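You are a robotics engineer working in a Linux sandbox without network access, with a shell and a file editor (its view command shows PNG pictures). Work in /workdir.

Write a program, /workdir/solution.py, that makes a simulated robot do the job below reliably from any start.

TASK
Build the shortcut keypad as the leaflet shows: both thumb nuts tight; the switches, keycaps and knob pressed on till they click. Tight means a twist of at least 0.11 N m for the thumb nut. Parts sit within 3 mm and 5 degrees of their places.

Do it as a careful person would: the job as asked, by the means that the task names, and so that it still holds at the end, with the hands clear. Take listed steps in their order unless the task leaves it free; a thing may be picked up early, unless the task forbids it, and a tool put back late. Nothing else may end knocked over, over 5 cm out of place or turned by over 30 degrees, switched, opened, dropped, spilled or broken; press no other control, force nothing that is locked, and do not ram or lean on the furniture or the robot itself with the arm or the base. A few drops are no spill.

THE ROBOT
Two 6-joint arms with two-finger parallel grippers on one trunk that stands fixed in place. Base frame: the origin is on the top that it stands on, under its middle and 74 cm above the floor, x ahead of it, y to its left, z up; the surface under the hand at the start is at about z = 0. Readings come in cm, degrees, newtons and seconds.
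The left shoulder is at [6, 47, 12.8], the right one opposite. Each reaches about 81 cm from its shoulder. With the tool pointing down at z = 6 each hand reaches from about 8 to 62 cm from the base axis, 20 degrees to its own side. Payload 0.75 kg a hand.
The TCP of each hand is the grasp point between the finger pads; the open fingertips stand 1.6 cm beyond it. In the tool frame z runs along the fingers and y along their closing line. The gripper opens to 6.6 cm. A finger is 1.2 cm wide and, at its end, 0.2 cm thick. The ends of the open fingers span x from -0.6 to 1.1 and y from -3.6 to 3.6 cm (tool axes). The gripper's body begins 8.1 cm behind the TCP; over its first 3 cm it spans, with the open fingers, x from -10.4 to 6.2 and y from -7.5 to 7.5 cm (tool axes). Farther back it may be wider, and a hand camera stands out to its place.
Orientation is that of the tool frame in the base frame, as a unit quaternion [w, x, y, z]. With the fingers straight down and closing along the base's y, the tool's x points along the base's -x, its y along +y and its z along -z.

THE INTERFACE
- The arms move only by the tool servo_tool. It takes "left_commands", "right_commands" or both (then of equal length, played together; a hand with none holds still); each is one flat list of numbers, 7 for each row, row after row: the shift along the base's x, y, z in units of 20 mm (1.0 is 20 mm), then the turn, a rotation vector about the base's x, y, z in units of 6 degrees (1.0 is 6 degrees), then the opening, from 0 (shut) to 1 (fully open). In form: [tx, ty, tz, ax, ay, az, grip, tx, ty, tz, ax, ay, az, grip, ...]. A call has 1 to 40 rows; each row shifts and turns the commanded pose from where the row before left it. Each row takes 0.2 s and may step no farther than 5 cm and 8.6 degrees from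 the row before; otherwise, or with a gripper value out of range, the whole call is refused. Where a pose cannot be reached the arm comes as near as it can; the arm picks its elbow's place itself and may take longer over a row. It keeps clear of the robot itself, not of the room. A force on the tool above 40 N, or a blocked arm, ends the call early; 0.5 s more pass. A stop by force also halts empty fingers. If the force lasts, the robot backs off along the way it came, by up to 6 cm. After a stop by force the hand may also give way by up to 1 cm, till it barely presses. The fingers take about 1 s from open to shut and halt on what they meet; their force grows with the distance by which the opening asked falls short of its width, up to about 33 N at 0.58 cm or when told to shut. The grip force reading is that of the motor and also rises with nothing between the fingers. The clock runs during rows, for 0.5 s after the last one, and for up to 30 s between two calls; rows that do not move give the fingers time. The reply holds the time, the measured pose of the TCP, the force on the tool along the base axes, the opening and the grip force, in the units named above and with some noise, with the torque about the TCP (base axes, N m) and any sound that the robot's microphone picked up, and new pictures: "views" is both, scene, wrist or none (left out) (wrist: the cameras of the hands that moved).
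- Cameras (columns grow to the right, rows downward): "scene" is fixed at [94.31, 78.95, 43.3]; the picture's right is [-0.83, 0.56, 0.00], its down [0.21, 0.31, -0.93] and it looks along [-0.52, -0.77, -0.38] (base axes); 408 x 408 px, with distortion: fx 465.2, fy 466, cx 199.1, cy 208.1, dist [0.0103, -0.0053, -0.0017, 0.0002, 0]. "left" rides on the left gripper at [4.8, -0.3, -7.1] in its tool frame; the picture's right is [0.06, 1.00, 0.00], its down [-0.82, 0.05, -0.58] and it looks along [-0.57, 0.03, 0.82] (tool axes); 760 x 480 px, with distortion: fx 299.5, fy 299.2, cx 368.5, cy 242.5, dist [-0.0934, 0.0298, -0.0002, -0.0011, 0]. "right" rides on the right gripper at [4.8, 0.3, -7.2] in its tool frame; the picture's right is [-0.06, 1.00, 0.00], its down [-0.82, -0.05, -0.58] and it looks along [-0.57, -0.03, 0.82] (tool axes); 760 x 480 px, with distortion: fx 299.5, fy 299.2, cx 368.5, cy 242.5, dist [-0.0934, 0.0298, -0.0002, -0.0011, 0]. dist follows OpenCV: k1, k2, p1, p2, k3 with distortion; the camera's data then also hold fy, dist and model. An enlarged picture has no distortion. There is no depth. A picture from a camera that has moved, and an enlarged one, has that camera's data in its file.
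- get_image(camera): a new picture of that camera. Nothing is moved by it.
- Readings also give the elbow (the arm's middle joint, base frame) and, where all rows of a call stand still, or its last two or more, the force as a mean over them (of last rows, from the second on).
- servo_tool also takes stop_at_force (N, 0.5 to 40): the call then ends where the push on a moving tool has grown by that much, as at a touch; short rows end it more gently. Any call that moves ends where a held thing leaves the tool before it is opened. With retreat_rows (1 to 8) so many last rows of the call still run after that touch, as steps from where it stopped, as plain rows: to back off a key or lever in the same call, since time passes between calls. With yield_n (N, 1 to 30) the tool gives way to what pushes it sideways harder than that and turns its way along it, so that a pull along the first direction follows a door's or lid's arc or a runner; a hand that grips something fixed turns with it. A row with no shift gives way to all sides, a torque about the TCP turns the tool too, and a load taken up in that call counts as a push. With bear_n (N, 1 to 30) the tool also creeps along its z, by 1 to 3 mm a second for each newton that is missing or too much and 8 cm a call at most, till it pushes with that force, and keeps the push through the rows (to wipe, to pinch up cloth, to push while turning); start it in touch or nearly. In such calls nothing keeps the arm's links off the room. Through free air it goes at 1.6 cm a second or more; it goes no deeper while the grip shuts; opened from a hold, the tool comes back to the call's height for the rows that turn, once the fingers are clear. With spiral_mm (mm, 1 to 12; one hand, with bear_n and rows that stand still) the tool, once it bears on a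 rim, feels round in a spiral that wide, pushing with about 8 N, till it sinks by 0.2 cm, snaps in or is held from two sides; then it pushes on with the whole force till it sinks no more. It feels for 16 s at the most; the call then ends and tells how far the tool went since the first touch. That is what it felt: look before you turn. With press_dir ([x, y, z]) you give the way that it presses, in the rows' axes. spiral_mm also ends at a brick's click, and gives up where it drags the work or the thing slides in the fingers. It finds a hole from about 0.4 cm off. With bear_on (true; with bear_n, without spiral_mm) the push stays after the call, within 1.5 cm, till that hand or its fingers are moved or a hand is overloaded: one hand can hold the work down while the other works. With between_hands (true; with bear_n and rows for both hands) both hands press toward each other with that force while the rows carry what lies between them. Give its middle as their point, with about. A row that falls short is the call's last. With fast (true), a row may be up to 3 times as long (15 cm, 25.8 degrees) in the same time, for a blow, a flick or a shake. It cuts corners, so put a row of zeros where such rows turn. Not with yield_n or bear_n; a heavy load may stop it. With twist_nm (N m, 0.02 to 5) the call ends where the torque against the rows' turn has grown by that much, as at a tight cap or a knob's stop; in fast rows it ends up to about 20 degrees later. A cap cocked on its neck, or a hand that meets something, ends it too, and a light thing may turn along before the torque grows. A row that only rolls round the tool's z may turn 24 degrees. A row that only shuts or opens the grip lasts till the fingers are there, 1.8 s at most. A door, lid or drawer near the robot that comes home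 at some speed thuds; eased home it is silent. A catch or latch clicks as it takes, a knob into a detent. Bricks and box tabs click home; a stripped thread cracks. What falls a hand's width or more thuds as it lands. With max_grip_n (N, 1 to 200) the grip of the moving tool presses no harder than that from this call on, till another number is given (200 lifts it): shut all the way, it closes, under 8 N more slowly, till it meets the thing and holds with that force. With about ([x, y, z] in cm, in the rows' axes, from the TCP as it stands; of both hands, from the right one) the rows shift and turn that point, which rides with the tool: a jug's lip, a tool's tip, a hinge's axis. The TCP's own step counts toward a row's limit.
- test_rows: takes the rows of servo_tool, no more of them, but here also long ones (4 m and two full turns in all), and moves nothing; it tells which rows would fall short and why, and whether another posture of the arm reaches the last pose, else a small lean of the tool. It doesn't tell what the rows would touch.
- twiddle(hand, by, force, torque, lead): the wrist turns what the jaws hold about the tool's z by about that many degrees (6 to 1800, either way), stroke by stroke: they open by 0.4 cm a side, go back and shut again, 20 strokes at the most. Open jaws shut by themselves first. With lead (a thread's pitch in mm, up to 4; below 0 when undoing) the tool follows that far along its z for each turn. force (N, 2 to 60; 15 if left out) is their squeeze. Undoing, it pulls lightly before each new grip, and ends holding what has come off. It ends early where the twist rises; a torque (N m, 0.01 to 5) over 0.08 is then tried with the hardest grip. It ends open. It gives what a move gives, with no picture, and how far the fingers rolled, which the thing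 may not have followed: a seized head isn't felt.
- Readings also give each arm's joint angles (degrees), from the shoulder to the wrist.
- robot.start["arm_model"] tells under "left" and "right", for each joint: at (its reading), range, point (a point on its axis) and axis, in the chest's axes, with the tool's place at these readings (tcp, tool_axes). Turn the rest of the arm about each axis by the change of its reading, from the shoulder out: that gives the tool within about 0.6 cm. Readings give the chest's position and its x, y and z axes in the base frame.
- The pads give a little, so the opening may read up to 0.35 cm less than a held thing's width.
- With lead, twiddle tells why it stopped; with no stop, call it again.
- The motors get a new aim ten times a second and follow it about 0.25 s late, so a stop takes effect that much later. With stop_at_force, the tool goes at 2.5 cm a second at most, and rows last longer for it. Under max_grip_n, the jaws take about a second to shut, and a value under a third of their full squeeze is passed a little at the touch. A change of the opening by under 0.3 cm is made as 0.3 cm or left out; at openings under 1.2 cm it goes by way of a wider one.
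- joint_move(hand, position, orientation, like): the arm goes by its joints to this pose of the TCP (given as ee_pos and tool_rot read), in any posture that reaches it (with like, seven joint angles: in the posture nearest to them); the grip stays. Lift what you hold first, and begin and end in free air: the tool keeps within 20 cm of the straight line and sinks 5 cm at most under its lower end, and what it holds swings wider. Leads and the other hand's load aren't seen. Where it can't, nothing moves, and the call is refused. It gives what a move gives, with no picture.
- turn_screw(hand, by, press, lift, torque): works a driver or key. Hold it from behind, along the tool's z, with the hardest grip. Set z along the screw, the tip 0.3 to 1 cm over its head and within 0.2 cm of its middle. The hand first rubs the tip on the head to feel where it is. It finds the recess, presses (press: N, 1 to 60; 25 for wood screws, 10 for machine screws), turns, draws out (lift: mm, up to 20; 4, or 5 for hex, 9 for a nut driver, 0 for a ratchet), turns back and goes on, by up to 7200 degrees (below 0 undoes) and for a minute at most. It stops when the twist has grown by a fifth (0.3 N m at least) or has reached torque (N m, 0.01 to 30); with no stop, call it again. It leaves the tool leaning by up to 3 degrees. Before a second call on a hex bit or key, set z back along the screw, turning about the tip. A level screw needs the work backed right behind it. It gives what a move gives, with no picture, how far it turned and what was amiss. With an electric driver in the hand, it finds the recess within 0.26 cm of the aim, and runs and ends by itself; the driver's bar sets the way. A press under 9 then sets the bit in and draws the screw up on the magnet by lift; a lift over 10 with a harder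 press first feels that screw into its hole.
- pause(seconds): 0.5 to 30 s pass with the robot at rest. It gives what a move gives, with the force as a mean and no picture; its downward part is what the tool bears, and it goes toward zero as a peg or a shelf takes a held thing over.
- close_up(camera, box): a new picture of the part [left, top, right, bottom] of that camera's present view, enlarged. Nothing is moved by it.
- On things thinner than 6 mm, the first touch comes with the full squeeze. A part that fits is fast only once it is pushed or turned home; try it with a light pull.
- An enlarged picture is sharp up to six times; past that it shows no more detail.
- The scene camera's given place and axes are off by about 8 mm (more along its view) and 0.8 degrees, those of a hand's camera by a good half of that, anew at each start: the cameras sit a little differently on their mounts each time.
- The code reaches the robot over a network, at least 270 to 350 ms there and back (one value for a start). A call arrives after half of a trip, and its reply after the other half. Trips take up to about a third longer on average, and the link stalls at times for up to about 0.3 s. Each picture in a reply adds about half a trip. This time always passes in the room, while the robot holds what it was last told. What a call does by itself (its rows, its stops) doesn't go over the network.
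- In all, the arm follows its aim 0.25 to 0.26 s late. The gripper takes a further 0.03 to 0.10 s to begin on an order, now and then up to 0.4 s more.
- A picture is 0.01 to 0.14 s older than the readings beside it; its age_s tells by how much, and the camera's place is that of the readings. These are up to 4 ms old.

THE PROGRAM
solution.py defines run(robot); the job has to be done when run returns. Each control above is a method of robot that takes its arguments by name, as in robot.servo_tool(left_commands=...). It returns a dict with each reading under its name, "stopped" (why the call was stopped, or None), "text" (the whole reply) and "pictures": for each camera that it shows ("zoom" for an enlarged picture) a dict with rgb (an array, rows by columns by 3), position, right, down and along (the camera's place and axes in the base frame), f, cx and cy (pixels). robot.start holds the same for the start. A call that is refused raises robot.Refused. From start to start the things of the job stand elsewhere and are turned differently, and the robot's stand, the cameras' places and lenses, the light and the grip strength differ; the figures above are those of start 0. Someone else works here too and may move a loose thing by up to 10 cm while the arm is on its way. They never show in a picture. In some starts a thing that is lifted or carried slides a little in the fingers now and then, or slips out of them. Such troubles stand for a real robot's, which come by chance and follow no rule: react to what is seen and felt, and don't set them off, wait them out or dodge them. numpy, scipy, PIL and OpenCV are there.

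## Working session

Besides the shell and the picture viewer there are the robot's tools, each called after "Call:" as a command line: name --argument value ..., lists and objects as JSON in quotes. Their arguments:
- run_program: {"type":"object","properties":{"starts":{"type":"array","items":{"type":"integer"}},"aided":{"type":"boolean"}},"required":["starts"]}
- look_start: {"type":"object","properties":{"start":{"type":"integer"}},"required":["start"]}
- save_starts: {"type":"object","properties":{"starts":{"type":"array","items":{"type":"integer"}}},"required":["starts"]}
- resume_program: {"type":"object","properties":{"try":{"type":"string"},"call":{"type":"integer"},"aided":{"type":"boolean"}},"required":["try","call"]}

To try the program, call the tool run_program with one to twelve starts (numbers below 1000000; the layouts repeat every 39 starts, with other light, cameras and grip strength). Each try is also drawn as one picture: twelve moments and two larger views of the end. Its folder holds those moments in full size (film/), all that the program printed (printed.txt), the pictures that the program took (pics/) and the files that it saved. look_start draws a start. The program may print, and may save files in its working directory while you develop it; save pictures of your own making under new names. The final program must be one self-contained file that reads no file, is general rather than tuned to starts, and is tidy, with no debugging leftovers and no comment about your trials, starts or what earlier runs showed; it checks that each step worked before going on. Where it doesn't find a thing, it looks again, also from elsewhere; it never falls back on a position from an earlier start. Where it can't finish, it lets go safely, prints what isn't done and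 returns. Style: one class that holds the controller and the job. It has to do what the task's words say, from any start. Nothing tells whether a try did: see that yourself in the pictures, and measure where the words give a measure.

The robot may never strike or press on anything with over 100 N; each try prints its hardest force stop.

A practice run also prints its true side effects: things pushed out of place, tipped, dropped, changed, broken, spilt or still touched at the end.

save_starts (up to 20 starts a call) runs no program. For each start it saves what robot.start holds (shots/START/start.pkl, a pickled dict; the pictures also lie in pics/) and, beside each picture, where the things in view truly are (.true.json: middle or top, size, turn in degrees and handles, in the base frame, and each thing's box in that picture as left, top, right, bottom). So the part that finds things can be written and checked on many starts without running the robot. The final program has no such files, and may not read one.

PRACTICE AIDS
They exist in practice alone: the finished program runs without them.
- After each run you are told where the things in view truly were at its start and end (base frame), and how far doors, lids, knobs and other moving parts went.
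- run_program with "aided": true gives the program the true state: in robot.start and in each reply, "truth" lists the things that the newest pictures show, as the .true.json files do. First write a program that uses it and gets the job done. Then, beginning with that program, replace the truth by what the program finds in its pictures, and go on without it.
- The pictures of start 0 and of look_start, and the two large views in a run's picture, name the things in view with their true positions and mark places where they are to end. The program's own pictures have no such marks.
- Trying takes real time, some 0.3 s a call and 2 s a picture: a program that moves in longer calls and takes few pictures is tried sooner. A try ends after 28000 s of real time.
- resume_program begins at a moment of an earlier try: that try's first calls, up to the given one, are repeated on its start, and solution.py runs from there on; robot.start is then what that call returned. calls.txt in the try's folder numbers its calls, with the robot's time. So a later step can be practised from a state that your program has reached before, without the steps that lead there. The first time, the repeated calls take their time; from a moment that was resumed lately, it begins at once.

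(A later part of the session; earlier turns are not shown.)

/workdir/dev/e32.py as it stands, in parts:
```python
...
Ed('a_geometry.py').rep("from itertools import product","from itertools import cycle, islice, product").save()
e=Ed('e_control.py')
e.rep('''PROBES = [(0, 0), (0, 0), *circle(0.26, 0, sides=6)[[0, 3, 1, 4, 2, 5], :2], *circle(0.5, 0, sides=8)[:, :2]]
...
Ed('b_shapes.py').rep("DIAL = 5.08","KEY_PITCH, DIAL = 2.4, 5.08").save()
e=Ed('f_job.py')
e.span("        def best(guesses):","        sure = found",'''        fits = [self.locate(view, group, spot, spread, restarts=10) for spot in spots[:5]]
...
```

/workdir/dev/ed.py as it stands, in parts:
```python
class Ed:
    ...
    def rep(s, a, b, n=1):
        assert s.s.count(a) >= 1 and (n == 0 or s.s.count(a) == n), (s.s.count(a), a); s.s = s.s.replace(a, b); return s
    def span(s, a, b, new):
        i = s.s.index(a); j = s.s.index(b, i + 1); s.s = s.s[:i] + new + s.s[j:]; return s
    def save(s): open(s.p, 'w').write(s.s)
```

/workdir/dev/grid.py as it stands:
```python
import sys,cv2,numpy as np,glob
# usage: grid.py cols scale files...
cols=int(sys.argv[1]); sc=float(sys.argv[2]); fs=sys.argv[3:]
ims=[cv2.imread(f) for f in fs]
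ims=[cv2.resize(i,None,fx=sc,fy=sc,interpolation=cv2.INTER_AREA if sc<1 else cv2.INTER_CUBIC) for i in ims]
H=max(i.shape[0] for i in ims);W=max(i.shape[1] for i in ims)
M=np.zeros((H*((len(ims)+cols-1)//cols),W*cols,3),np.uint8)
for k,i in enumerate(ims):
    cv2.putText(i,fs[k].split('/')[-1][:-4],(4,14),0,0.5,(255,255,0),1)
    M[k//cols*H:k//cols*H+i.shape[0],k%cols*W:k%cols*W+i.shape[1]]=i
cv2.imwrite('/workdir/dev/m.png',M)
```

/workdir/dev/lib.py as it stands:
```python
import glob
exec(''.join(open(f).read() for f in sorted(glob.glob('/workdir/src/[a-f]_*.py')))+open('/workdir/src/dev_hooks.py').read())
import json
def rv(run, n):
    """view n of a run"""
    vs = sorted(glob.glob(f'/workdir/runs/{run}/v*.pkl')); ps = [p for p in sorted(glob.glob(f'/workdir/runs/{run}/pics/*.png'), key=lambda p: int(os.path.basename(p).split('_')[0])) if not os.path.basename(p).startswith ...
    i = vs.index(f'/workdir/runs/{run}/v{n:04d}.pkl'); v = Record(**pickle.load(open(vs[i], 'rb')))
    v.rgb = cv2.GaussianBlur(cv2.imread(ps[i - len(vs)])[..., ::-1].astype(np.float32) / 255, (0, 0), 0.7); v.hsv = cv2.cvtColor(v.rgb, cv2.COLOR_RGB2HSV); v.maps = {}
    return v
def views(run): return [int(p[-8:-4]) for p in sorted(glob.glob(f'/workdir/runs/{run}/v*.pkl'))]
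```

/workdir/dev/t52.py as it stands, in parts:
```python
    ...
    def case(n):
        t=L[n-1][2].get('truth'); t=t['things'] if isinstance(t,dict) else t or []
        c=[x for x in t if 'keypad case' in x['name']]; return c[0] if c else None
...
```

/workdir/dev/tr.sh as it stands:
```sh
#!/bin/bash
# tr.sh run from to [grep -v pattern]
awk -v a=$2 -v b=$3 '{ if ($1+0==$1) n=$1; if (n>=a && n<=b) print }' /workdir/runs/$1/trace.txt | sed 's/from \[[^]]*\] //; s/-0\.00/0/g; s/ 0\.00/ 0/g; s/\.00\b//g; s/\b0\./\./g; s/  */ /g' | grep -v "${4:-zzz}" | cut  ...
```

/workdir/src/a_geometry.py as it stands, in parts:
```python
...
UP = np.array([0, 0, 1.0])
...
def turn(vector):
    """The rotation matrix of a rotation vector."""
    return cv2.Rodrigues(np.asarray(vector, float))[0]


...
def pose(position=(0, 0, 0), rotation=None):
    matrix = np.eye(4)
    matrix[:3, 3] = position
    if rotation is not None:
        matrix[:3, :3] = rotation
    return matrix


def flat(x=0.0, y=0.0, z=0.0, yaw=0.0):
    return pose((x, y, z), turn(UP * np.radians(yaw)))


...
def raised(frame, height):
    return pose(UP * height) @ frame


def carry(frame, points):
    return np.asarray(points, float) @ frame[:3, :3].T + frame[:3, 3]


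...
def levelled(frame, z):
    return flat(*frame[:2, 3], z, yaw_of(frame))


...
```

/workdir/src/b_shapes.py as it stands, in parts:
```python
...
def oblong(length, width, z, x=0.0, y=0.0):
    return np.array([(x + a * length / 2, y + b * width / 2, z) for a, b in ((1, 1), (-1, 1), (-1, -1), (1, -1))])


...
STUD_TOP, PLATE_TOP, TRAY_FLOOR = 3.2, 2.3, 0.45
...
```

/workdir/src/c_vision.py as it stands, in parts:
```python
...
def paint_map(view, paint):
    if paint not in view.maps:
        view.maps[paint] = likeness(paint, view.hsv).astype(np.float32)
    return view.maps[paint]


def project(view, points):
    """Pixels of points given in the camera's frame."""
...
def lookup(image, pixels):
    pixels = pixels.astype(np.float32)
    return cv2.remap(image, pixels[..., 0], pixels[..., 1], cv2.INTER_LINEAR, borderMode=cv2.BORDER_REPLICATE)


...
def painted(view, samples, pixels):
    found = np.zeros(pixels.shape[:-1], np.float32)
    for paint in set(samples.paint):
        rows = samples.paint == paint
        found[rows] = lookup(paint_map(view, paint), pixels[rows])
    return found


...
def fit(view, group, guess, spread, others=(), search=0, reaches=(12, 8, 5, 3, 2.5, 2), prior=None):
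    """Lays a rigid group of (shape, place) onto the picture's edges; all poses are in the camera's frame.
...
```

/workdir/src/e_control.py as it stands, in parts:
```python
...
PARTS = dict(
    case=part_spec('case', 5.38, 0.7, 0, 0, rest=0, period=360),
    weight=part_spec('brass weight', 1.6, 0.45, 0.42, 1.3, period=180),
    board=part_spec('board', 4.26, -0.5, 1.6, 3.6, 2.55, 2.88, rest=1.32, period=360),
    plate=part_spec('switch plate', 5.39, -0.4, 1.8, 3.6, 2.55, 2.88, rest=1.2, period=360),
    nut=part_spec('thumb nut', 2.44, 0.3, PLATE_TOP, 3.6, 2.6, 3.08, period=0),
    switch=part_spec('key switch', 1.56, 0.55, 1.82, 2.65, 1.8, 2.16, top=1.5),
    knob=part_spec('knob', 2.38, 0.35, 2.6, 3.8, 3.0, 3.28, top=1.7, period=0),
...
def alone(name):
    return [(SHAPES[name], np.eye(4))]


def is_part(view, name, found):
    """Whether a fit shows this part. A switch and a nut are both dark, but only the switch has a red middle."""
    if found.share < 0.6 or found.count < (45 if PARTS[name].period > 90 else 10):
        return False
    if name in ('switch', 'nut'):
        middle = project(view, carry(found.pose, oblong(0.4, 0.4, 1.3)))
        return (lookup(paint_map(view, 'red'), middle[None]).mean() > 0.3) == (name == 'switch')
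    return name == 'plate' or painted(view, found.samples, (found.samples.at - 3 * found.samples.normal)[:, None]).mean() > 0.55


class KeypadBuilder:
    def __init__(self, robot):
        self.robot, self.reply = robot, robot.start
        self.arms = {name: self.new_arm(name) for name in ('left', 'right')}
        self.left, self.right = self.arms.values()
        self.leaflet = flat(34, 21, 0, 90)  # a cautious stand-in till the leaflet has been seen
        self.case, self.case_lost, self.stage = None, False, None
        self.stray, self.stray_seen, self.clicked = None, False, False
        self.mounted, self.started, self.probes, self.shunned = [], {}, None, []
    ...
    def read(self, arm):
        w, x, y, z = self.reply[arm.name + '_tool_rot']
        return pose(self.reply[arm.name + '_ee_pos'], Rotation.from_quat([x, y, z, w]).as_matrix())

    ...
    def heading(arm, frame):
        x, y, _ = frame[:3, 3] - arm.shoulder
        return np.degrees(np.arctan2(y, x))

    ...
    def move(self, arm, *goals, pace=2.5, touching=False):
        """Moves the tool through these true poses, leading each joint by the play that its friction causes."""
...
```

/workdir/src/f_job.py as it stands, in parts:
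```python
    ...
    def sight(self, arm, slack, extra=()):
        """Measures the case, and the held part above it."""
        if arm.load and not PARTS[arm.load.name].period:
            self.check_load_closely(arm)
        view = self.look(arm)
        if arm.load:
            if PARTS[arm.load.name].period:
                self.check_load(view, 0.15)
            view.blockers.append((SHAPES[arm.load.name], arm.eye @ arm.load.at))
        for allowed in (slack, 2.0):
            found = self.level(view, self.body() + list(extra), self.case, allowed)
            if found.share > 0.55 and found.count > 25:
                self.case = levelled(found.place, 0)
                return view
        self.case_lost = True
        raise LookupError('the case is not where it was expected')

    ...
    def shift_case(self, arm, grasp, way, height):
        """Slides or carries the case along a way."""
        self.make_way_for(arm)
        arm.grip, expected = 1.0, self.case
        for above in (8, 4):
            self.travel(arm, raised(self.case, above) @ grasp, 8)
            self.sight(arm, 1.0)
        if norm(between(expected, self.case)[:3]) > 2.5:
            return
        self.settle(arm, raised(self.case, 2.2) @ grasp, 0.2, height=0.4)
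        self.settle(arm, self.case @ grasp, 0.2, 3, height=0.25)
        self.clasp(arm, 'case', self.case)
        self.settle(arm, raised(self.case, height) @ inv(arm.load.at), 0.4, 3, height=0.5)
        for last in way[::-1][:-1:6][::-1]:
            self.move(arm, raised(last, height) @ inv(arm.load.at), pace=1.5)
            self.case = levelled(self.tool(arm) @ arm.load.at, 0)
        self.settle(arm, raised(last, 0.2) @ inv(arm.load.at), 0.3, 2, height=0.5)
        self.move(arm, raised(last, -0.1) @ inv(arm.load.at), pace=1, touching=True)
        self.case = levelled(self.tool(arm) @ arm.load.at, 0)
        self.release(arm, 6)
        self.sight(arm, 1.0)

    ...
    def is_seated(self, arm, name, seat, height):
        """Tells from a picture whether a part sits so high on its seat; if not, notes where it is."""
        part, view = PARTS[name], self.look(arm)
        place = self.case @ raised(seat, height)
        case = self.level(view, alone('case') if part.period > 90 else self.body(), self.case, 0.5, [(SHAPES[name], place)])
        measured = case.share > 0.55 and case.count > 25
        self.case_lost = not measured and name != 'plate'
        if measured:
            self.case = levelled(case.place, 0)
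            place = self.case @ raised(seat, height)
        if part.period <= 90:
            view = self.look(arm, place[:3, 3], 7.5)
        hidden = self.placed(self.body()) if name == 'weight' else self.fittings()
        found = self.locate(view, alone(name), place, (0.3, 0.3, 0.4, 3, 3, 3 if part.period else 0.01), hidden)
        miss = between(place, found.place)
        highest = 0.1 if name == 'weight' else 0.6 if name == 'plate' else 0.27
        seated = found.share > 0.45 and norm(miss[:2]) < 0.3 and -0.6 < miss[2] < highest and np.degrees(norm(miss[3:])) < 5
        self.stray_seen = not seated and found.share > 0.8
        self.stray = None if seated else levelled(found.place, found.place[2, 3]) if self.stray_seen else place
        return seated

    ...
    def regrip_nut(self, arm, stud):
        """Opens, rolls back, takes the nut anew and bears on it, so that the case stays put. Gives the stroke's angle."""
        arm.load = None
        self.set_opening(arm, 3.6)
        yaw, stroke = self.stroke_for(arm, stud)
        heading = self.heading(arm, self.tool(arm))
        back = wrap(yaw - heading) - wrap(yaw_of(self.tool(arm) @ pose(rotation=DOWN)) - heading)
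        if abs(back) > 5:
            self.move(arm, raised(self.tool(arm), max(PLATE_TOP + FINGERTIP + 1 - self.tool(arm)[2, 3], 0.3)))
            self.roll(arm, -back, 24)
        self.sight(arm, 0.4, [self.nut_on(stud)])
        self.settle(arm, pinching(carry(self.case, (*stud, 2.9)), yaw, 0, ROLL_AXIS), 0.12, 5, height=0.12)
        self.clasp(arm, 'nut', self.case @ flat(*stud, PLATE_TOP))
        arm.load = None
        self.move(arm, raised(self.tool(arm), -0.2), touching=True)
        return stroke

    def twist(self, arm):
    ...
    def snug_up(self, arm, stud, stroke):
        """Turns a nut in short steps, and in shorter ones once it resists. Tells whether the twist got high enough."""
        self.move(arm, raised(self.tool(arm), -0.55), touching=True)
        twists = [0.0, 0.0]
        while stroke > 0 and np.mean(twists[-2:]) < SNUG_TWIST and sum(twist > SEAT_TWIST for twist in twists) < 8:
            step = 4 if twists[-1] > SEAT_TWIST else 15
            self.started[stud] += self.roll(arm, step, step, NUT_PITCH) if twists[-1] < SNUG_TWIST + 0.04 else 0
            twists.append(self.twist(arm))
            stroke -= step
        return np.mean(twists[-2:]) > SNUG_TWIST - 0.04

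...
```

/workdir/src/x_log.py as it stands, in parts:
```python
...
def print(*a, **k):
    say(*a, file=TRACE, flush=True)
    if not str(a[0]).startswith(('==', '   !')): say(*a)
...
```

```bash
cd /workdir; W=200 dev/tr.sh 032_start4 345 362 "level\|stroke_for" | head -30; echo; W=200 dev/tr.sh 032_start4 388 400 "level\|stroke_for" | head -20; echo;  W=200 dev/tr.sh 032_start16 356 368 "level\|stroke_for" | head -20
```

```text
 345 701.7 > mv r [35.68 -13.86 8.22 .25 .17 83.44] err [0 .02 -.05 .23 -.09 -.17] F [3.3, 3.4, .7] sp 6.4
 346 701.7 . fit case+plate+jaws [37.30 -5.86 -.12 -.03 -.01 83.29] share .88 n 221 true [37.5, -6.6, 1.6] 82.0 0 d [-.20 .74]
 347 701.7 . fit nut [35.72 -14.34 2.87 .06 -.42 83.29] share .99 n 155 true [35.7, -15.1, 3.6] 59.0 0 d [.02 .76]
 347 701.7 is_seated right nut [-8.60 .50 0 0 0 0] 2.93 -> True
 348 709.3 > mv r [35.73 -14.30 8.10 0 0 147.64] err [0 -.06 .04 .08 .24 -.30] F [-.3, -.1, -1.1] sp 4.9
 349 709.3 . fit case+plate+jaws [37.34 -5.84 .01 .05 -.15 83.20] share .95 n 115 true [37.5, -6.6, 1.6] 82.0 0 d [-.16 .76]
 351 711.3 . fit case+plate+jaws [37.31 -5.84 0 .02 -.03 83.41] share .95 n 115 true [37.5, -6.6, 1.6] 82.0 0 d [-.19 .76]
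 352 714.4 > st r [35.75 -14.29 4.50 0 0 147.66] True (1.0 -.0 -.5 .0) F [1.5, 2.0, -1.4] sp 2.4
 353 715.9 clasp nut 2.38 F [3.0, 3.1, .1]
 354 717.9 > mv r [35.86 -14.32 4.25 .02 -.05 147.59] err [0 0 .18 .03 .11 0] F [2.0, .4, 12.2] sp 2.4
 355 722.3 > roll 250 249.8 [35.87 -14.10 4.31 .39 -.34 -101.86] twist -.043 F [-2.3, -.5, 5.3] op 2.22 {(8.6, .5): np.float64(2178.2999999999997), (-8.6, .5): .0}
 357 725.9 > mv r [35.79 -14.25 4.90 -.15 .12 -102.42] err [.05 .04 -.04 -.09 -.07 0] F [6.0, 6.7, -.2] sp 4.3
 358 729.0 > roll -250 -249.5 [35.80 -14.19 4.88 -.20 .12 146.98] twist .042 F [-2.0, -1.7, -2.9] op 3.63 {(8.6, .5): np.float64(2178.2999999999997), (-8.6, .5): np.float64(249.8)}
 359 729.0 . fit case+plate+jaws [37.39 -5.90 .05 .09 -.98 83.47] share .54 n 92 true [37.6, -6.7, 1.6] 82.0 0 d [-.21 .80]
 359 729.0 . fit case+plate+jaws [37.39 -5.90 .05 .11 -.94 83.46] share .54 n 91 true [37.6, -6.7, 1.6] 82.0 0 d [-.21 .80]
Setback with the thumb nut: the case is not where it was expected.
 359 729.0 recover
 360 734.7 > mv r [35.80 -14.19 10 -.20 .12 146.98] err [.07 0 .08 .07 .22 0] F [-.6, -.3, -2.1] sp 6.3
 361 740.2 > mv r [34.86 -12.56 16.39 -18.79 6.84 70] err [0 .08 -.24 -.29 .23 -.11] F [4.1, 5.8, .5] sp 3.2
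 362 740.2 . fit case+plate+jaws [37.72 -6.01 -.20 -.53 -1.25 83.05] share .95 n 172 true [37.6, -6.7, 1.6] 82.0 0 d [.12 .69]
 362 740.2 . fit case+plate+jaws [37.07 -10.79 -.06 -.24 -.04 83.05] share .58 n 115 true [37.6, -6.7, 1.6] 82.0 0 d [-.53 -4.09]
 362 740.2 . fit case+plate+jaws [37.97 -3.66 -.15 -.42 -.55 83.05] share .69 n 121 true [37.6, -6.7, 1.6] 82.0 0 d [.37 3.04]
 362 740.2 . fit case+plate+jaws [29.74 -21.58 -.31 -.91 .10 69.43] share .34 n 48 true [37.6, -6.7, 1.6] 82.0 0 d [-7.86 -14.88]
 362 740.2 . fit case+plate+jaws [37.70 -6.01 -.19 -.48 -.90 83.05] share .95 n 172 true [37.6, -6.7, 1.6] 82.0 0 d [.10 .69]
 362 740.2 find_large right case .. [37.30 -5.85 0 0 0 83.41] 70 -> [37.45 -5.87 0 0 0 83.05]
 362 740.2 bring_case 2
 362 740.2 screw_on (-8.60,.50)

 388 799.1 > mv r [35.94 -14.20 4.90 .13 .36 -102.33] err [.04 .04 -.08 0 0 0] F [2.8, 1.8, -1.6] sp 4.5
 389 802.2 > roll -250 -249.0 [36 -14.19 4.83 .17 .24 146.62] twist -.034 F [2.7, 3.1, .5] op 3.59 {(8.6, .5): np.float64(2178.2999999999997), (-8.6, .5): np.float64(998.0)}
 390 802.2 . fit case+plate+jaws [37.47 -5.60 -.01 -.15 -.01 83.91] share .61 n 122 true [37.7, -6.4, 1.6] 82.0 0 d [-.23 .80]
 391 806.1 > st r [36 -14.04 4.50 0 0 147.52] True (.9 .1 -.6 -.1) F [-.6, -.9, -1.5] sp 2.7
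 392 807.6 clasp nut 2.22 F [4.9, 4.6, .1]
 393 809.7 > mv r [36.11 -14.06 4.25 .43 .10 147.46] err [-.01 .01 .17 .11 -.03 0] F [2.4, 3.4, 15.5] sp 2.8
 394 812.7 > roll 250 249.8 [36.08 -13.93 4.33 .56 -.15 -102.18] twist -.017 F [1.3, 2.4, 7.2] op 2.22 {(8.6, .5): np.float64(2178.2999999999997), (-8.6, .5): np.float64(998.0)}
 396 816.3 > mv r [36.01 -14.05 4.90 .39 .02 -102.74] err [-.08 -.06 -.04 -.16 .02 .01] F [1.0, -.3, -1.6] sp 4.6
 397 819.4 > roll -260 -259.6 [35.93 -14.10 4.88 .48 .16 156.58] twist 03 F [-.6, .0, -1.3] op 3.63 {(8.6, .5): np.float64(2178.2999999999997), (-8.6, .5): np.float64(1247.8)}
 398 819.4 . fit case+plate+jaws [37.51 -5.46 -.01 .08 -.02 84.18] share .51 n 116 true [37.8, -6.3, 1.6] 83.0 0 d [-.29 .84]
 398 819.4 . fit case+plate+jaws [37.51 -5.46 -.01 .08 -.02 84.18] share .51 n 116 true [37.8, -6.3, 1.6] 83.0 0 d [-.29 .84]
Setback with the thumb nut: the case is not where it was expected.
 398 819.4 recover
 399 825.3 > mv r [35.93 -14.10 10 .48 .16 156.58] err [-.02 -.06 -.01 .18 -.27 -.01] F [.9, 1.8, -1.5] sp 5.9
 400 831.0 > mv r [35.03 -12.30 16.39 -18.79 6.84 70] err [.03 -.06 -.14 .05 -.21 -.35] F [3.9, 3.8, 1.8] sp 3.0

 356 705.0 > mv r [36.88 -13.45 4.90 .24 -.22 -102.68] err [-.01 -.01 .01 .23 -.11 0] F [-.4, .2, -1.1] sp 3.5
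 357 707.8 > roll -230 -229.3 [36.90 -13.46 4.94 .44 -.41 126.79] twist 00 F [-1.4, -1.2, -1.7] op 3.61 {(8.6, .5): np.float64(2188.1000000000004), (-8.6, .5): np.float64(1196.3)}
 358 707.8 . fit case+plate+jaws [39.18 -5.19 .02 .08 -.23 77.48] share .61 n 93 true [39.2, -5.1, 1.6] 78.0 0 d [-.02 -.09]
 359 711.6 > st r [36.76 -13.42 4.50 0 0 127.36] True (.2 .4 -.4 -.2) F [-1.7, -2.4, -2.7] sp 3.0
 360 713.3 clasp nut 2.23 F [-2.7, -3.3, -.4]
 361 715.3 > mv r [36.76 -13.40 4.29 .05 -.28 127.20] err [0 0 .18 .05 .10 -.15] F [.7, .1, 9.3] sp 2.7
 362 718.1 > roll 230 229.8 [36.82 -13.45 4.35 .17 -.56 -102.68] twist 07 F [1.7, 1.7, 12.8] op 2.23 {(8.6, .5): np.float64(2188.1000000000004), (-8.6, .5): np.float64(1196.3)}
 364 722.4 > mv r [36.80 -13.43 4.90 .19 -.40 -103.26] err [.02 .04 -.04 .16 -.02 -.07] F [4.8, 5.9, .1] sp 3.3
 365 725.2 > roll -231 -229.8 [36.81 -13.38 4.88 .35 -.44 126.53] twist .040 F [-2.9, -3.1, -1.4] op 3.61 {(8.6, .5): np.float64(2188.1000000000004), (-8.6, .5): np.float64(1426.1)}
 366 725.2 . fit case+plate+jaws [39.14 -5.20 -.01 .01 -.04 77.14] share .54 n 84 true [39.1, -5.1, 1.6] 78.0 0 d [.04 -.10]
 366 725.2 . fit case+plate+jaws [39.14 -5.20 -.01 .01 -.03 77.13] share .54 n 84 true [39.1, -5.1, 1.6] 78.0 0 d [.04 -.10]
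Setback with the thumb nut: the case is not where it was expected.
 366 725.2 recover
 367 730.9 > mv r [36.81 -13.38 10 .35 -.44 126.53] err [-.02 -.03 -.07 -.10 .05 -.10] F [3.6, 1.9, .2] sp 6.8
 368 735.8 > mv r [36.72 -11.91 16.39 -18.79 6.84 70] err [-.12 -.06 -.10 .04 .14 -.21] F [3.6, 3.0, 2.0] sp 1.7
```

```bash
cd /workdir; W=200 dev/tr.sh 032_start19 112 121 "level\|stroke_for" | tail -12; echo; W=200 dev/tr.sh 032_start19 270 300 "level\|stroke_for\|share .[0-5]. n .. true.*d \[-\?[0-9]" | head -50; echo;  W=200 dev/tr.sh 032_start5 113 119 "level\|stroke_for" | tail -8
```

```text
 117 265.4 pick left nut [56.88 18.78 .45 0 0 92.65] [.98 0 1.78 0 25 0]
 118 269.2 > mv l [56.84 19.75 7.23 -24.97 -1.16 92.65] err [0 .09 -.07 .17 .05 .19] F [-1.8, -.3, -.2] sp 4.0
 119 269.2 . fit tray [51.65 18.92 .09 -.11 .08 92.65] share .95 n 104 true [51.6, 18.7, .6] 92.0 0 d [.05 .22]
 119 269.2 . fit nut [56.88 18.78 .45 0 0 92.65] share 0 n 0 true [58.7, 16.1, 1.1] 94.0 0 d [-1.82 2.68]
Setback with the thumb nut: the thumb nut is not where it was expected.
 119 269.2 recover
 120 271.9 > mv l [56.84 19.84 10 -24.69 -1.26 92.84] err [0 .07 -.94 .55 .91 -.10] F [9.1, -3.5, .2] sp 3.4
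 120 271.9 bring_case 1
 120 271.9 screw_on (8.60,.50)
 120 271.9 start_nut (8.60,.50) None
 120 271.9 find_part left nut
 121 277.2 > mv l [44.98 14.45 16.60 0 0 20] err [.01 -.15 -.56 .24 .22 -.09] F [7.4, -5.4, 2.1] sp 3.2

 270 524.1 > mv l [36.64 3.99 8.45 -1.19 .06 73.23] err [-.11 .02 .08 .02 .16 -.16] F [-3.1, 4.9, -2.7] sp 4.6
 271 524.1 . fit case+plate [37.03 -4.44 0 -.02 -.01 89.07] share .99 n 113 true [36.8, -5.2, 1.6] 89.0 0 d [.23 .76]
 272 524.1 . fit nut [36.70 4.22 2.35 .10 -.28 89.07] share .91 n 143 true [36.5, 3.4, 3.0] 49.0 0 d [.20 .82]
 272 524.1 is_seated left nut [8.60 .50 0 0 0 0] 2.30 -> True
== state 272 before nut 4 t 524.1
 272 524.1 bring_case 2
 272 524.1 screw_on (-8.60,.50)
 272 524.1 start_nut (-8.60,.50) -4.20
 272 524.1 find_part left nut
 273 529.8 > mv l [51.66 16.92 16.39 -20 0 90] err [-.03 .10 .06 .33 -.06 -.21] F [4.5, -1.5, 1.9] sp 3.4
 274 529.8 . fit tray [51.71 19.11 .08 .12 -.10 92.61] share .99 n 175 true [51.6, 18.7, .6] 92.0 0 d [.11 .41]
 274 529.8 . fit nut [57.19 12.32 .44 0 -.01 92.61] share 1 n 26 true [57.1, 11.9, 1.1] 92.0 0 d [.09 .42]
 274 529.8 . fit nut [51.42 16.53 .45 0 .01 92.61] share .92 n 24 true [57.1, 11.9, 1.1] 92.0 0 d [-5.68 4.63]
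 274 529.8 . fit nut [50.96 25.90 .41 .01 .02 92.61] share .65 n 17 true [57.1, 11.9, 1.1] 92.0 0 d [-6.14 14]
 274 529.8 . fit nut [40.18 37.76 .48 0 .01 92.61] share .35 n 9 true [57.1, 11.9, 1.1] 92.0 0 d [-16.92 25.86]
 274 529.8 spot_part view nut [51.68 19.08 .45] 22 -> [50.96 25.88 .45 0 0 92.61]
 274 529.8 choose_grasp left nut [50.96 25.88 .45 0 0 92.61] ([36.96 -8.63 3 0 0 89.07],[36.96 -8.63 6 0 0 89.07]) -> ([50.96 25.88 .45 0 0 -177.39],[.98 0 1.78 0 25 0])
 274 529.8 pick left nut [50.96 25.88 .45 0 0 -177.39] [.98 0 1.78 0 25 0]
 276 541.2 > mv l [49.98 25.83 7.23 1.14 -24.97 -177.39] err [.27 -.11 .71 -.69 -.52 .08] F [.6, -.3, -.9] sp 6.6
 277 541.2 . fit tray [51.85 19.43 -.21 .48 -.56 93.58] share .86 n 99 true [51.6, 18.7, .6] 92.0 0 d [.25 .73]
 277 541.2 . fit nut [51.05 26.34 .45 -.02 0 -177.39] share .29 n 7 true [57.1, 11.9, 1.1] 92.0 0 d [-6.05 14.44]
Setback with the thumb nut: the thumb nut is not where it was expected.
 277 541.2 recover
 278 544.4 > mv l [50.25 25.72 10 .08 -24.93 -177.05] err [.01 .01 -.13 .02 .25 -.12] F [4.5, -3.1, .3] sp 6.5
 278 544.4 bring_case 2
 278 544.4 screw_on (-8.60,.50)
 278 544.4 start_nut (-8.60,.50) -4.20
 278 544.4 find_part left nut
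 280 555.7 > mv l [50.96 23.74 16.39 -20 0 90] err [.08 .07 -.23 .18 .18 -.05] F [.4, .0, -.7] sp 6.5
 281 555.7 . fit nut [56.59 12.73 2.30 .01 -.01 92.61] share 1 n 15 true [57.1, 11.9, 1.1] 92.0 0 d [-.51 .83]
 281 555.7 . fit nut [50.60 26.46 2.31 -.01 0 92.61] share .31 n 8 true [57.1, 11.9, 1.1] 92.0 0 d [-6.50 14.56]
 281 555.7 . fit nut [45.22 25.84 2.31 .01 -.01 92.61] share .61 n 14 true [57.1, 11.9, 1.1] 92.0 0 d [-11.88 13.94]
 281 555.7 spot_part view nut [50.96 25.88 2.30] 15 -> [44.74 26.19 .45 0 0 92.61]
 281 555.7 choose_grasp left nut [44.74 26.19 .45 0 0 92.61] ([36.96 -8.63 3 0 0 89.07],[36.96 -8.63 6 0 0 89.07]) -> ([44.74 26.19 .45 0 0 -177.39],[.98 0 1.78 0 25 0])
 281 555.7 pick left nut [44.74 26.19 .45 0 0 -177.39] [.98 0 1.78 0 25 0]
 283 567.0 > mv l [43.77 26.14 7.23 1.14 -24.97 -177.39] err [.10 -.01 .08 -.34 -.23 -.17] F [.9, -.5, -1.1] sp 8.2
 284 567.0 . fit tray [51.91 19.59 .06 -.11 -.25 93.60] share .99 n 95 true [51.6, 18.7, .6] 92.0 0 d [.31 .89]
 284 567.0 . fit nut [44.90 26.55 .45 -.01 .01 -177.39] share .62 n 15 true [57.1, 11.9, 1.1] 92.0 0 d [-12.20 14.65]
 285 567.0 . fit nut [44.91 26.56 .44 -.01 .01 -177.39] share .06 n 9 true [57.1, 11.9, 1.1] 92.0 0 d [-12.19 14.66]
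Setback with the thumb nut: the thumb nut is not where it was expected.
 285 567.0 recover
 286 570.3 > mv l [43.87 26.13 10 .85 -24.96 -177.52] err [.04 -.11 -.05 -.21 .22 -.16] F [4.9, -3.8, .7] sp 8.0
 286 570.3 bring_case 2
 286 570.3 screw_on (-8.60,.50)
 286 570.3 start_nut (-8.60,.50) -4.20
 286 570.3 find_part left nut
 288 581.7 > mv l [44.74 24.04 16.39 -20 0 90] err [-.07 .10 -.26 .07 .44 -.22] F [-1.7, 1.0, -1.2] sp 11.8
 289 581.7 . fit nut [49.42 21.91 2.27 -.01 -.01 92.61] share .35 n 9 true [57.1, 11.9, 1.1] 92.0 0 d [-7.68 10.01]
 289 581.7 spot_part view nut [44.74 26.19 2.30] 15 -> None
 289 581.7 spot_part view nut [44.74 26.19 .20] 15 -> None

 118 273.6 . fit nut [55.31 28.66 .45 0 0 87.73] share 0 n 0 true [58.5, 32.5, 1.1] 88.0 0 d [-3.19 -3.84]
Setback with the thumb nut: the thumb nut is not where it was expected.
 118 273.6 recover
 119 276.8 > mv l [55.10 28.96 10 .14 -.21 87.44] err [-.04 -.01 -.68 .16 .49 -.08] F [-5.1, 1.4, -3.6] sp 4.3
 119 276.8 bring_case 1
 119 276.8 screw_on (8.60,.50)
 119 276.8 start_nut (8.60,.50) None
 119 276.8 find_part left nut
```

```bash
cd /workdir; python3 dev/grid.py 2 1 runs/032_start4/v0398.jpg runs/032_start16/v0366.jpg runs/032_start19/v0274.jpg runs/032_start19/v0281.jpg
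```

```text
(no output)
```

View /workdir/dev/m.png

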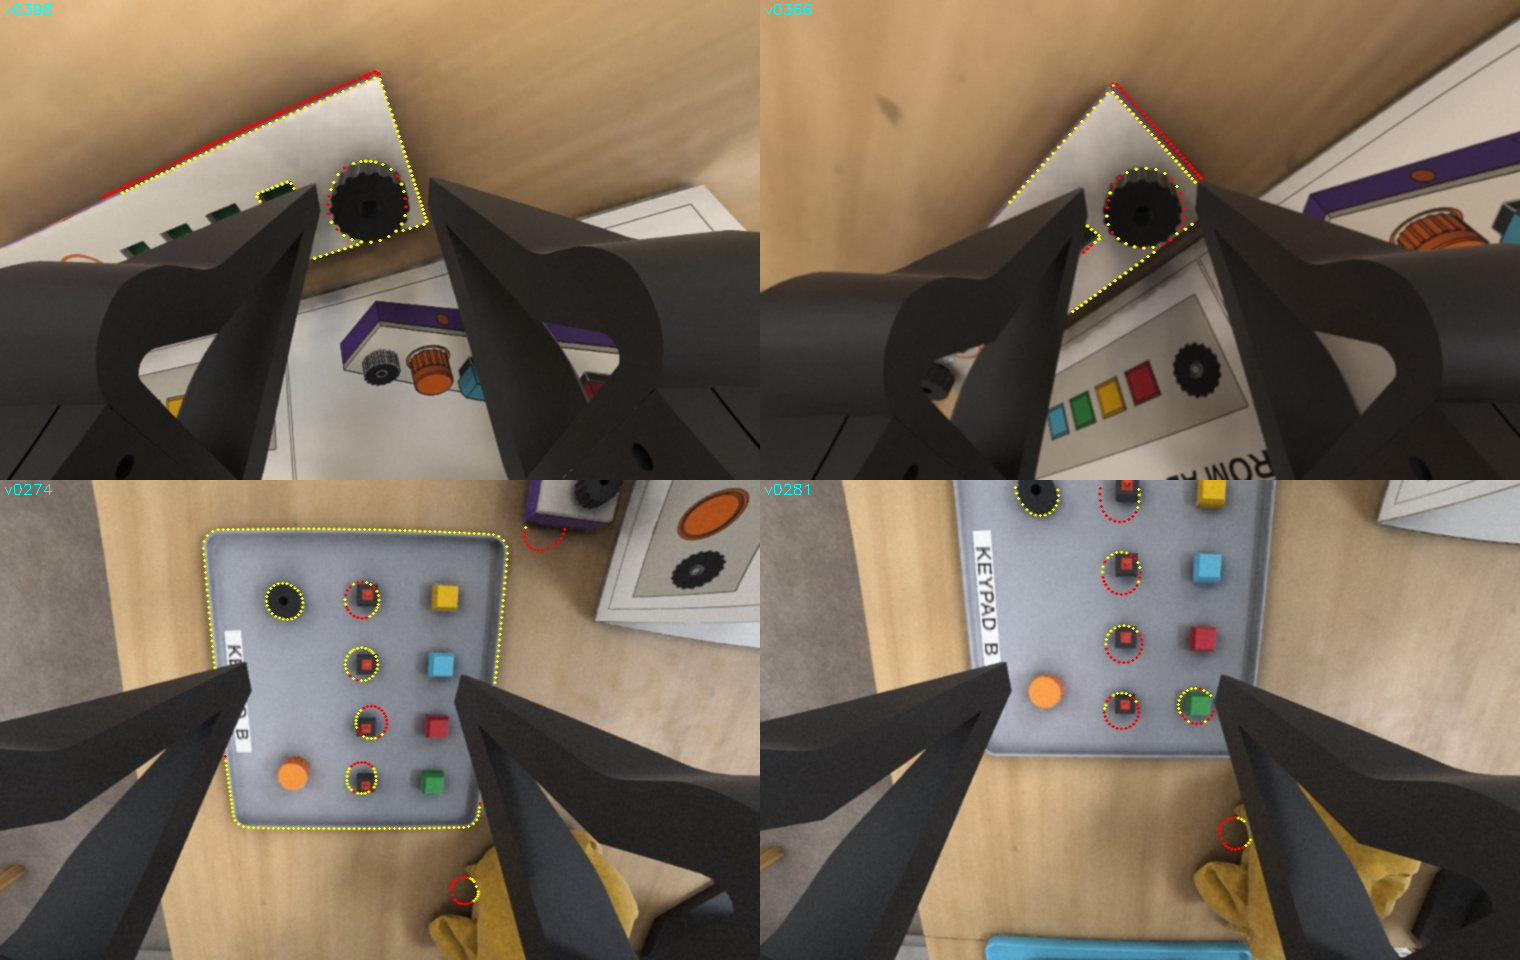

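```bash
cd /workdir/dev; cat > t53.py <<'E'
from lib import *
import re
TN=dict(nut='thumb nut',switch='key switch')
R={}
for p in sorted(glob.glob('/workdir/runs/032*/')):
    run=p.split('/')[-2]; L=pickle.load(open(p+'log.pkl','rb')); T=open(p+'trace.txt').read().split('\n'); done=set()
    for l in T:
        if 'spot_part view' in l and l.split()[4] in TN:
            n=int(l.split()[0]); name=l.split()[4]
            if n in done: continue
            done.add(n); v=rv(run,n); t=L[n-1][2].get('truth'); t=t['things'] if isinstance(t,dict) else t or []
            tr=[x for x in t if TN[name] in x['name']]
            for nm,P,G in v.fits:
                if nm!=name: continue
                f=fit(v,alone(name),P,np.array((.05,.05,.05,.5,.5,.5)),v.blockers,0,(2,))
                if f.share<.55 or f.count<10: continue
                w=(v.pose@P)[:3,3]; d=min([norm(w[:2]-x['centre'][:2]) for x in tr],default=99)
                s=f.samples; m=~s.crease
                c=(painted(v,s,(s.at-2.5*s.normal)[:,None])-painted(v,s,(s.at+3*s.normal)[:,None]))[m,0]
                red=lookup(paint_map(v,'red'),project(v,carry(f.pose,oblong(.4,.4,1.3)))[None]).mean()
                R.setdefault((name,d<1.7),[]).append((f.share,np.median(c),np.quantile(c,.25),red))
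for k,E in R.items():
    E=np.array(E); print(k,len(E)); print(np.quantile(E,[0,.05,.5,.95,1],axis=0).round(2))
E
python3 t53.py
```

```text
('nut', np.True_) 46
[[0.62 0.64 0.45 0.  ]
 [0.65 0.92 0.59 0.  ]
 [1.   1.19 1.06 0.  ]
 [1.   1.3  1.12 0.  ]
 [1.   1.35 1.18 0.  ]]
('switch', np.True_) 123
[[0.67 0.8  0.69 1.  ]
 [0.91 0.86 0.74 1.  ]
 [1.   0.93 0.83 1.  ]
 [1.   1.03 0.98 1.  ]
 [1.   1.25 1.   1.  ]]
('nut', np.False_) 26
[[0.57 0.22 0.1  0.  ]
 [0.58 0.22 0.11 0.25]
 [0.58 0.26 0.16 0.5 ]
 [0.69 0.3  0.23 0.56]
 [0.88 0.37 0.23 0.56]]
('switch', np.False_) 6
[[0.56 0.41 0.12 0.  ]
 [0.56 0.5  0.13 0.  ]
 [0.72 0.9  0.46 0.  ]
 [0.97 1.   0.87 0.74]
 [1.   1.   0.92 0.99]]
```

```bash
cd /workdir/dev; python3 - <<'E'
from ed import Ed
e=Ed('e_control.py')
e.span('def is_part(view, name, found):','class KeypadBuilder:','''def is_part(view, name, found):
    """Whether a fit shows this part and no shadow. A switch and a nut are both dark, but only the switch has a red middle."""
    if found.share < 0.6 or found.count < (45 if PARTS[name].period > 90 else 10):
        return False
    samples = found.samples
    inside, outside = (painted(view, samples, (samples.at + gap * samples.normal)[:, None]) for gap in (-2.5, 3))
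    if name in ('switch', 'nut'):
        red = lookup(paint_map(view, 'red'), project(view, carry(found.pose, oblong(0.4, 0.4, 1.3)))[None]).mean() > 0.3
        return np.median((inside - outside)[~samples.crease]) > 0.5 and red == (name == 'switch')
    return name == 'plate' or inside.mean() > 0.55


''')
e.rep("2.44, 0.3, PLATE_TOP","2.44, 0.42, PLATE_TOP").rep("2.65, 1.8, 2.16","2.65, 1.8, 2.23")
e.save()
e=Ed('f_job.py')
e.rep("""            if found.share > 0.55 and found.count > 25:
                self.case = levelled(found.place, 0)
                return view
""","""            if shows_case(found):
                self.case = levelled(found.place, 0)
                return view
""").rep("measured = case.share > 0.55 and case.count > 25","measured = shows_case(case)")
e.rep("way[::-1][:-1:6][::-1]","way[::-1][:-1:3][::-1]")
e.rep("""        self.move(arm, raised(self.tool(arm), -0.2), touching=True)
        return stroke
""","""        self.bear_down(arm, stud, 0.2)
        return stroke

    def bear_down(self, arm, stud, depth):
        \"\"\"Presses on a held nut, leaning against the arm's bending and onto the case's far end, which then resists turning.\"\"\"
        tool = self.tool(arm)
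        ways = flat(yaw=self.heading(arm, tool))[:3, 0] - np.sign(stud[0]) * self.case[:3, 0]
        lean = turn(np.cross(UP, ways) * np.radians(1.4 * depth))
        self.move(arm, pose(tool[:3, 3] - depth * UP, lean @ tool[:3, :3]), touching=True)
""").rep("self.move(arm, raised(self.tool(arm), -0.55), touching=True)","self.bear_down(arm, stud, 0.55)")
e.save()
e=Ed('e_control.py')
e.rep("class KeypadBuilder:",'''def shows_case(found):
    return found.count > 25 and found.share > (0.45 if found.count > 70 else 0.55)


class KeypadBuilder:''').save()
E
cat ed.py; grep -n "class KeypadBuilder" ../src/*.py; sed -n '/^def is_part/,/def __init__/p' ../src/e_control.py; python3 t42.py 032 plate | head -70
```

```text
class Ed:
    def __init__(s, name): s.p = '/workdir/src/' + name; s.s = open(s.p).read()
    def rep(s, a, b, n=1):
        assert s.s.count(a) >= 1 and (n == 0 or s.s.count(a) == n), (s.s.count(a), a); s.s = s.s.replace(a, b); return s
    def span(s, a, b, new):
        i = s.s.index(a); j = s.s.index(b, i + 1); s.s = s.s[:i] + new + s.s[j:]; return s
    def save(s): open(s.p, 'w').write(s.s)
../src/e_control.py:59:class KeypadBuilder:
def is_part(view, name, found):
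    """Whether a fit shows this part and no shadow. A switch and a nut are both dark, but only the switch has a red middle."""
    if found.share < 0.6 or found.count < (45 if PARTS[name].period > 90 else 10):
        return False
    samples = found.samples
    inside, outside = (painted(view, samples, (samples.at + gap * samples.normal)[:, None]) for gap in (-2.5, 3))
    if name in ('switch', 'nut'):
        red = lookup(paint_map(view, 'red'), project(view, carry(found.pose, oblong(0.4, 0.4, 1.3)))[None]).mean() > 0.3
        return np.median((inside - outside)[~samples.crease]) > 0.5 and red == (name == 'switch')
    return name == 'plate' or inside.mean() > 0.55


def shows_case(found):
    return found.count > 25 and found.share > (0.45 if found.count > 70 else 0.55)


class KeypadBuilder:
    def __init__(self, robot):
10 118 r -2 z  3.07 Fz 6.4  | d -0.22  0.18 zc 3.9 tilt 0 | d -0.11  0.09 zc 3.4 tilt 0
10 127 r -2 z  3.09 Fz 6.1  | d -0.21  0.08 zc 4.0 tilt 0 | d -0.11  0.09 zc 3.4 tilt 0
10 133 r -2 z  2.84 Fz 3.2  | d -0.12  0.19 zc 4.0 tilt 0 | d -0.01  0.10 zc 3.2 tilt 2
10 142 r -2 z  3.09 Fz 6.2  | d -0.20 -0.02 zc 4.0 tilt 1 | d -0.20 -0.02 zc 3.5 tilt 0
10 147 r -2 z  3.09 Fz 10.0  | d -0.11  0.09 zc 3.9 tilt 0 | d  0.08  0.21 zc 3.5 tilt 0
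10 154 r -2 z  3.07 Fz 11.7  | d  0.02 -0.20 zc 3.9 tilt 0 | d  0.22 -0.18 zc 3.5 tilt 0
10 158 r -2 z  3.05 Fz 5.5  | d -0.12  0.19 zc 3.9 tilt 0 | d -0.10 -0.01 zc 3.4 tilt 0
10 167 r -2 z  2.55 Fz 2.4  | d  0.01 -0.10 zc 4.0 tilt 0 | d -0.10 -0.01 zc 2.9 tilt 0
11 113 r -1 z  2.54 Fz 2.6  | d  0.00  0.00 zc 3.8 tilt 1 | d -0.10  0.01 zc 2.9 tilt 1
15 107 r -2 z  3.02 Fz 9.7  | d -0.02  0.10 zc 3.9 tilt 1 | d  0.08  0.12 zc 3.4 tilt 0
15 112 r -2 z  3.07 Fz 7.4  | d  0.08  0.12 zc 3.9 tilt 1 | d  0.29  0.06 zc 3.5 tilt 0
15 116 r -2 z  3.08 Fz 7.4  | d  0.18  0.14 zc 3.9 tilt 1 | d  0.29  0.06 zc 3.5 tilt 0
15 121 r -2 z  2.85 Fz 3.7  | d  0.00  0.00 zc 4.0 tilt 1 | d  0.02 -0.10 zc 3.2 tilt 2
15 132 r -2 z  3.05 Fz 9.9  | d  0.18  0.14 zc 4.0 tilt 1 | d  0.18  0.14 zc 3.5 tilt 0
15 137 r -2 z  3.05 Fz 6.0  | d  0.12 -0.08 zc 3.9 tilt 1 | d  0.25 -0.26 zc 3.5 tilt 0
15 141 r -2 z  2.71 Fz 3.7  | d  0.08  0.12 zc 4.1 tilt 1 | d  0.00  0.00 zc 3.1 tilt 2
15 167 r -2 z  2.93 Fz 6.3  | d -0.02  0.10 zc 4.0 tilt 1 | d  0.10  0.02 zc 3.3 tilt 1
15 177 r -2 z  2.58 Fz 3.0  | d -0.02  0.10 zc 4.1 tilt 2 | d  0.10  0.02 zc 3.0 tilt 2
16 111 r -1 z  2.51 Fz 3.5  | d -0.10  0.10 zc 4.1 tilt 1 | d -0.10  0.10 zc 3.0 tilt 1
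17 107 r -2 z  2.43 Fz 4.1  | d -0.10  0.10 zc 4.0 tilt 1 | d  0.00  0.00 zc 2.7 tilt 1
18 112 r -2 z  3.13 Fz 8.5  | d  0.29 -0.13 zc 4.0 tilt 0 | d  0.47 -0.35 zc 3.5 tilt 1
18 118 r -2 z  3.13 Fz 6.8  | d  0.29 -0.13 zc 3.9 tilt 1 | d  0.29 -0.13 zc 3.5 tilt 1
18 122 r -2 z  3.13 Fz 8.8  | d  0.39 -0.14 zc 4.0 tilt 1 | d  0.48 -0.25 zc 3.5 tilt 1
18 129 r -2 z  3.11 Fz 8.1  | d  0.17 -0.32 zc 3.8 tilt 1 | d  0.27 -0.33 zc 3.5 tilt 0
18 136 r -2 z  3.09 Fz 10.8  | d  0.29 -0.13 zc 4.0 tilt 0 | d  0.09 -0.11 zc 3.4 tilt 0
18 141 r -2 z  3.10 Fz 7.5  | d  0.07 -0.31 zc 4.0 tilt 0 | d  0.26 -0.43 zc 3.5 tilt 0
18 146 r -2 z  3.04 Fz 10.3  | d  0.09 -0.11 zc 4.0 tilt 1 | d  0.09 -0.11 zc 3.4 tilt 0
18 152 r -2 z  3.08 Fz 9.3  | d  0.27 -0.33 zc 3.9 tilt 0 | d  0.46 -0.45 zc 3.5 tilt 0
18 157 r -2 z  3.10 Fz 6.6  | d  0.39 -0.14 zc 3.9 tilt 0 | d  0.38 -0.24 zc 3.5 tilt 1
18 161 r -2 z  3.08 Fz 8.3  | d -0.12 -0.19 zc 3.9 tilt 1 | d -0.02 -0.20 zc 3.4 tilt 1
18 168 r -2 z  3.10 Fz 7.1  | d  0.15 -0.52 zc 4.0 tilt 1 | d  0.24 -0.63 zc 3.5 tilt 1
18 172 r -2 z  3.09 Fz 5.6  | d  0.09 -0.11 zc 4.0 tilt 1 | d  0.28 -0.23 zc 3.5 tilt 1
18 183 r -2 z  3.09 Fz 7.6  | d -0.24 -0.38 zc 3.9 tilt 1 | d -0.05 -0.50 zc 3.5 tilt 1
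18 188 r -2 z  3.09 Fz 7.7  | d  0.37 -0.34 zc 3.9 tilt 1 | d  0.36 -0.44 zc 3.5 tilt 1
18 198 r -2 z  2.72 Fz 3.6  | d  0.00  0.00 zc 4.0 tilt 1 | d -0.10  0.01 zc 3.1 tilt 2
18 222 r -2 z  3.03 Fz 6.5  | d  0.09 -0.11 zc 4.0 tilt 0 | d  0.18 -0.22 zc 3.4 tilt 0
18 231 r -2 z  3.00 Fz 8.6  | d  0.10 -0.01 zc 4.0 tilt 1 | d  0.19 -0.12 zc 3.5 tilt 0
18 236 r -2 z  3.03 Fz 9.1  | d  0.21  0.08 zc 4.0 tilt 1 | d  0.29 -0.13 zc 3.5 tilt 0
18 242 r -2 z  2.61 Fz 3.3  | d -0.01 -0.10 zc 4.0 tilt 1 | d -0.01 -0.10 zc 3.1 tilt 1
19 90 r -2 z  2.92 Fz 5.3  | d -0.12  0.07 zc 3.8 tilt 0 | d -0.03  0.10 zc 3.2 tilt 2
19 94 r -2 z  2.79 Fz 3.1  | d  0.00  0.00 zc 3.9 tilt 1 | d -0.03  0.10 zc 3.1 tilt 2
21 105 r -1 z  2.50 Fz 2.3  | d  0.10  0.10 zc 3.7 tilt 1 | d -0.00  0.10 zc 2.7 tilt 2
4 92 r -2 z  3.03 Fz 12.3  | d  0.10  0.02 zc 3.8 tilt 0 | d  0.12 -0.07 zc 3.4 tilt 1
4 96 r -2 z  3.02 Fz 14.1  | d  0.10  0.02 zc 3.9 tilt 1 | d  0.10  0.02 zc 3.4 tilt 1
4 100 r -2 z  3.11 Fz 8.8  | d  0.17  0.15 zc 3.8 tilt 0 | d  0.32 -0.02 zc 3.5 tilt 0
4 109 r -2 z  2.66 Fz 4.1  | d  0.02 -0.10 zc 4.0 tilt 0 | d -0.10 -0.02 zc 3.0 tilt 0
5 109 r -2 z  2.66 Fz 3.7  | d  0.00  0.00 zc 3.8 tilt 1 | d  0.00  0.00 zc 3.0 tilt 1
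7 98 r -2 z  3.05 Fz 11.8  | d  0.07 -0.12 zc 3.9 tilt 2 | d  0.10 -0.03 zc 3.4 tilt 2
7 103 r -2 z  3.13 Fz 11.6  | d  0.07 -0.12 zc 3.9 tilt 2 | d  0.23 -0.27 zc 3.4 tilt 1
7 112 r -2 z  3.14 Fz 7.6  | d  0.22  0.04 zc 3.9 tilt 2 | d  0.29 -0.08 zc 3.4 tilt 2
7 123 r -2 z  3.06 Fz 6.9  | d -0.06 -0.19 zc 4.0 tilt 1 | d -0.03 -0.10 zc 3.4 tilt 2
7 130 r -2 z  2.67 Fz 1.1  | d  0.03  0.10 zc 3.9 tilt 1 | d -0.10  0.03 zc 3.0 tilt 1
9 114 r -1 z  2.48 Fz 2.9  | d  0.01  0.10 zc 3.7 tilt 1 | d  0.01  0.10 zc 2.6 tilt 1
```

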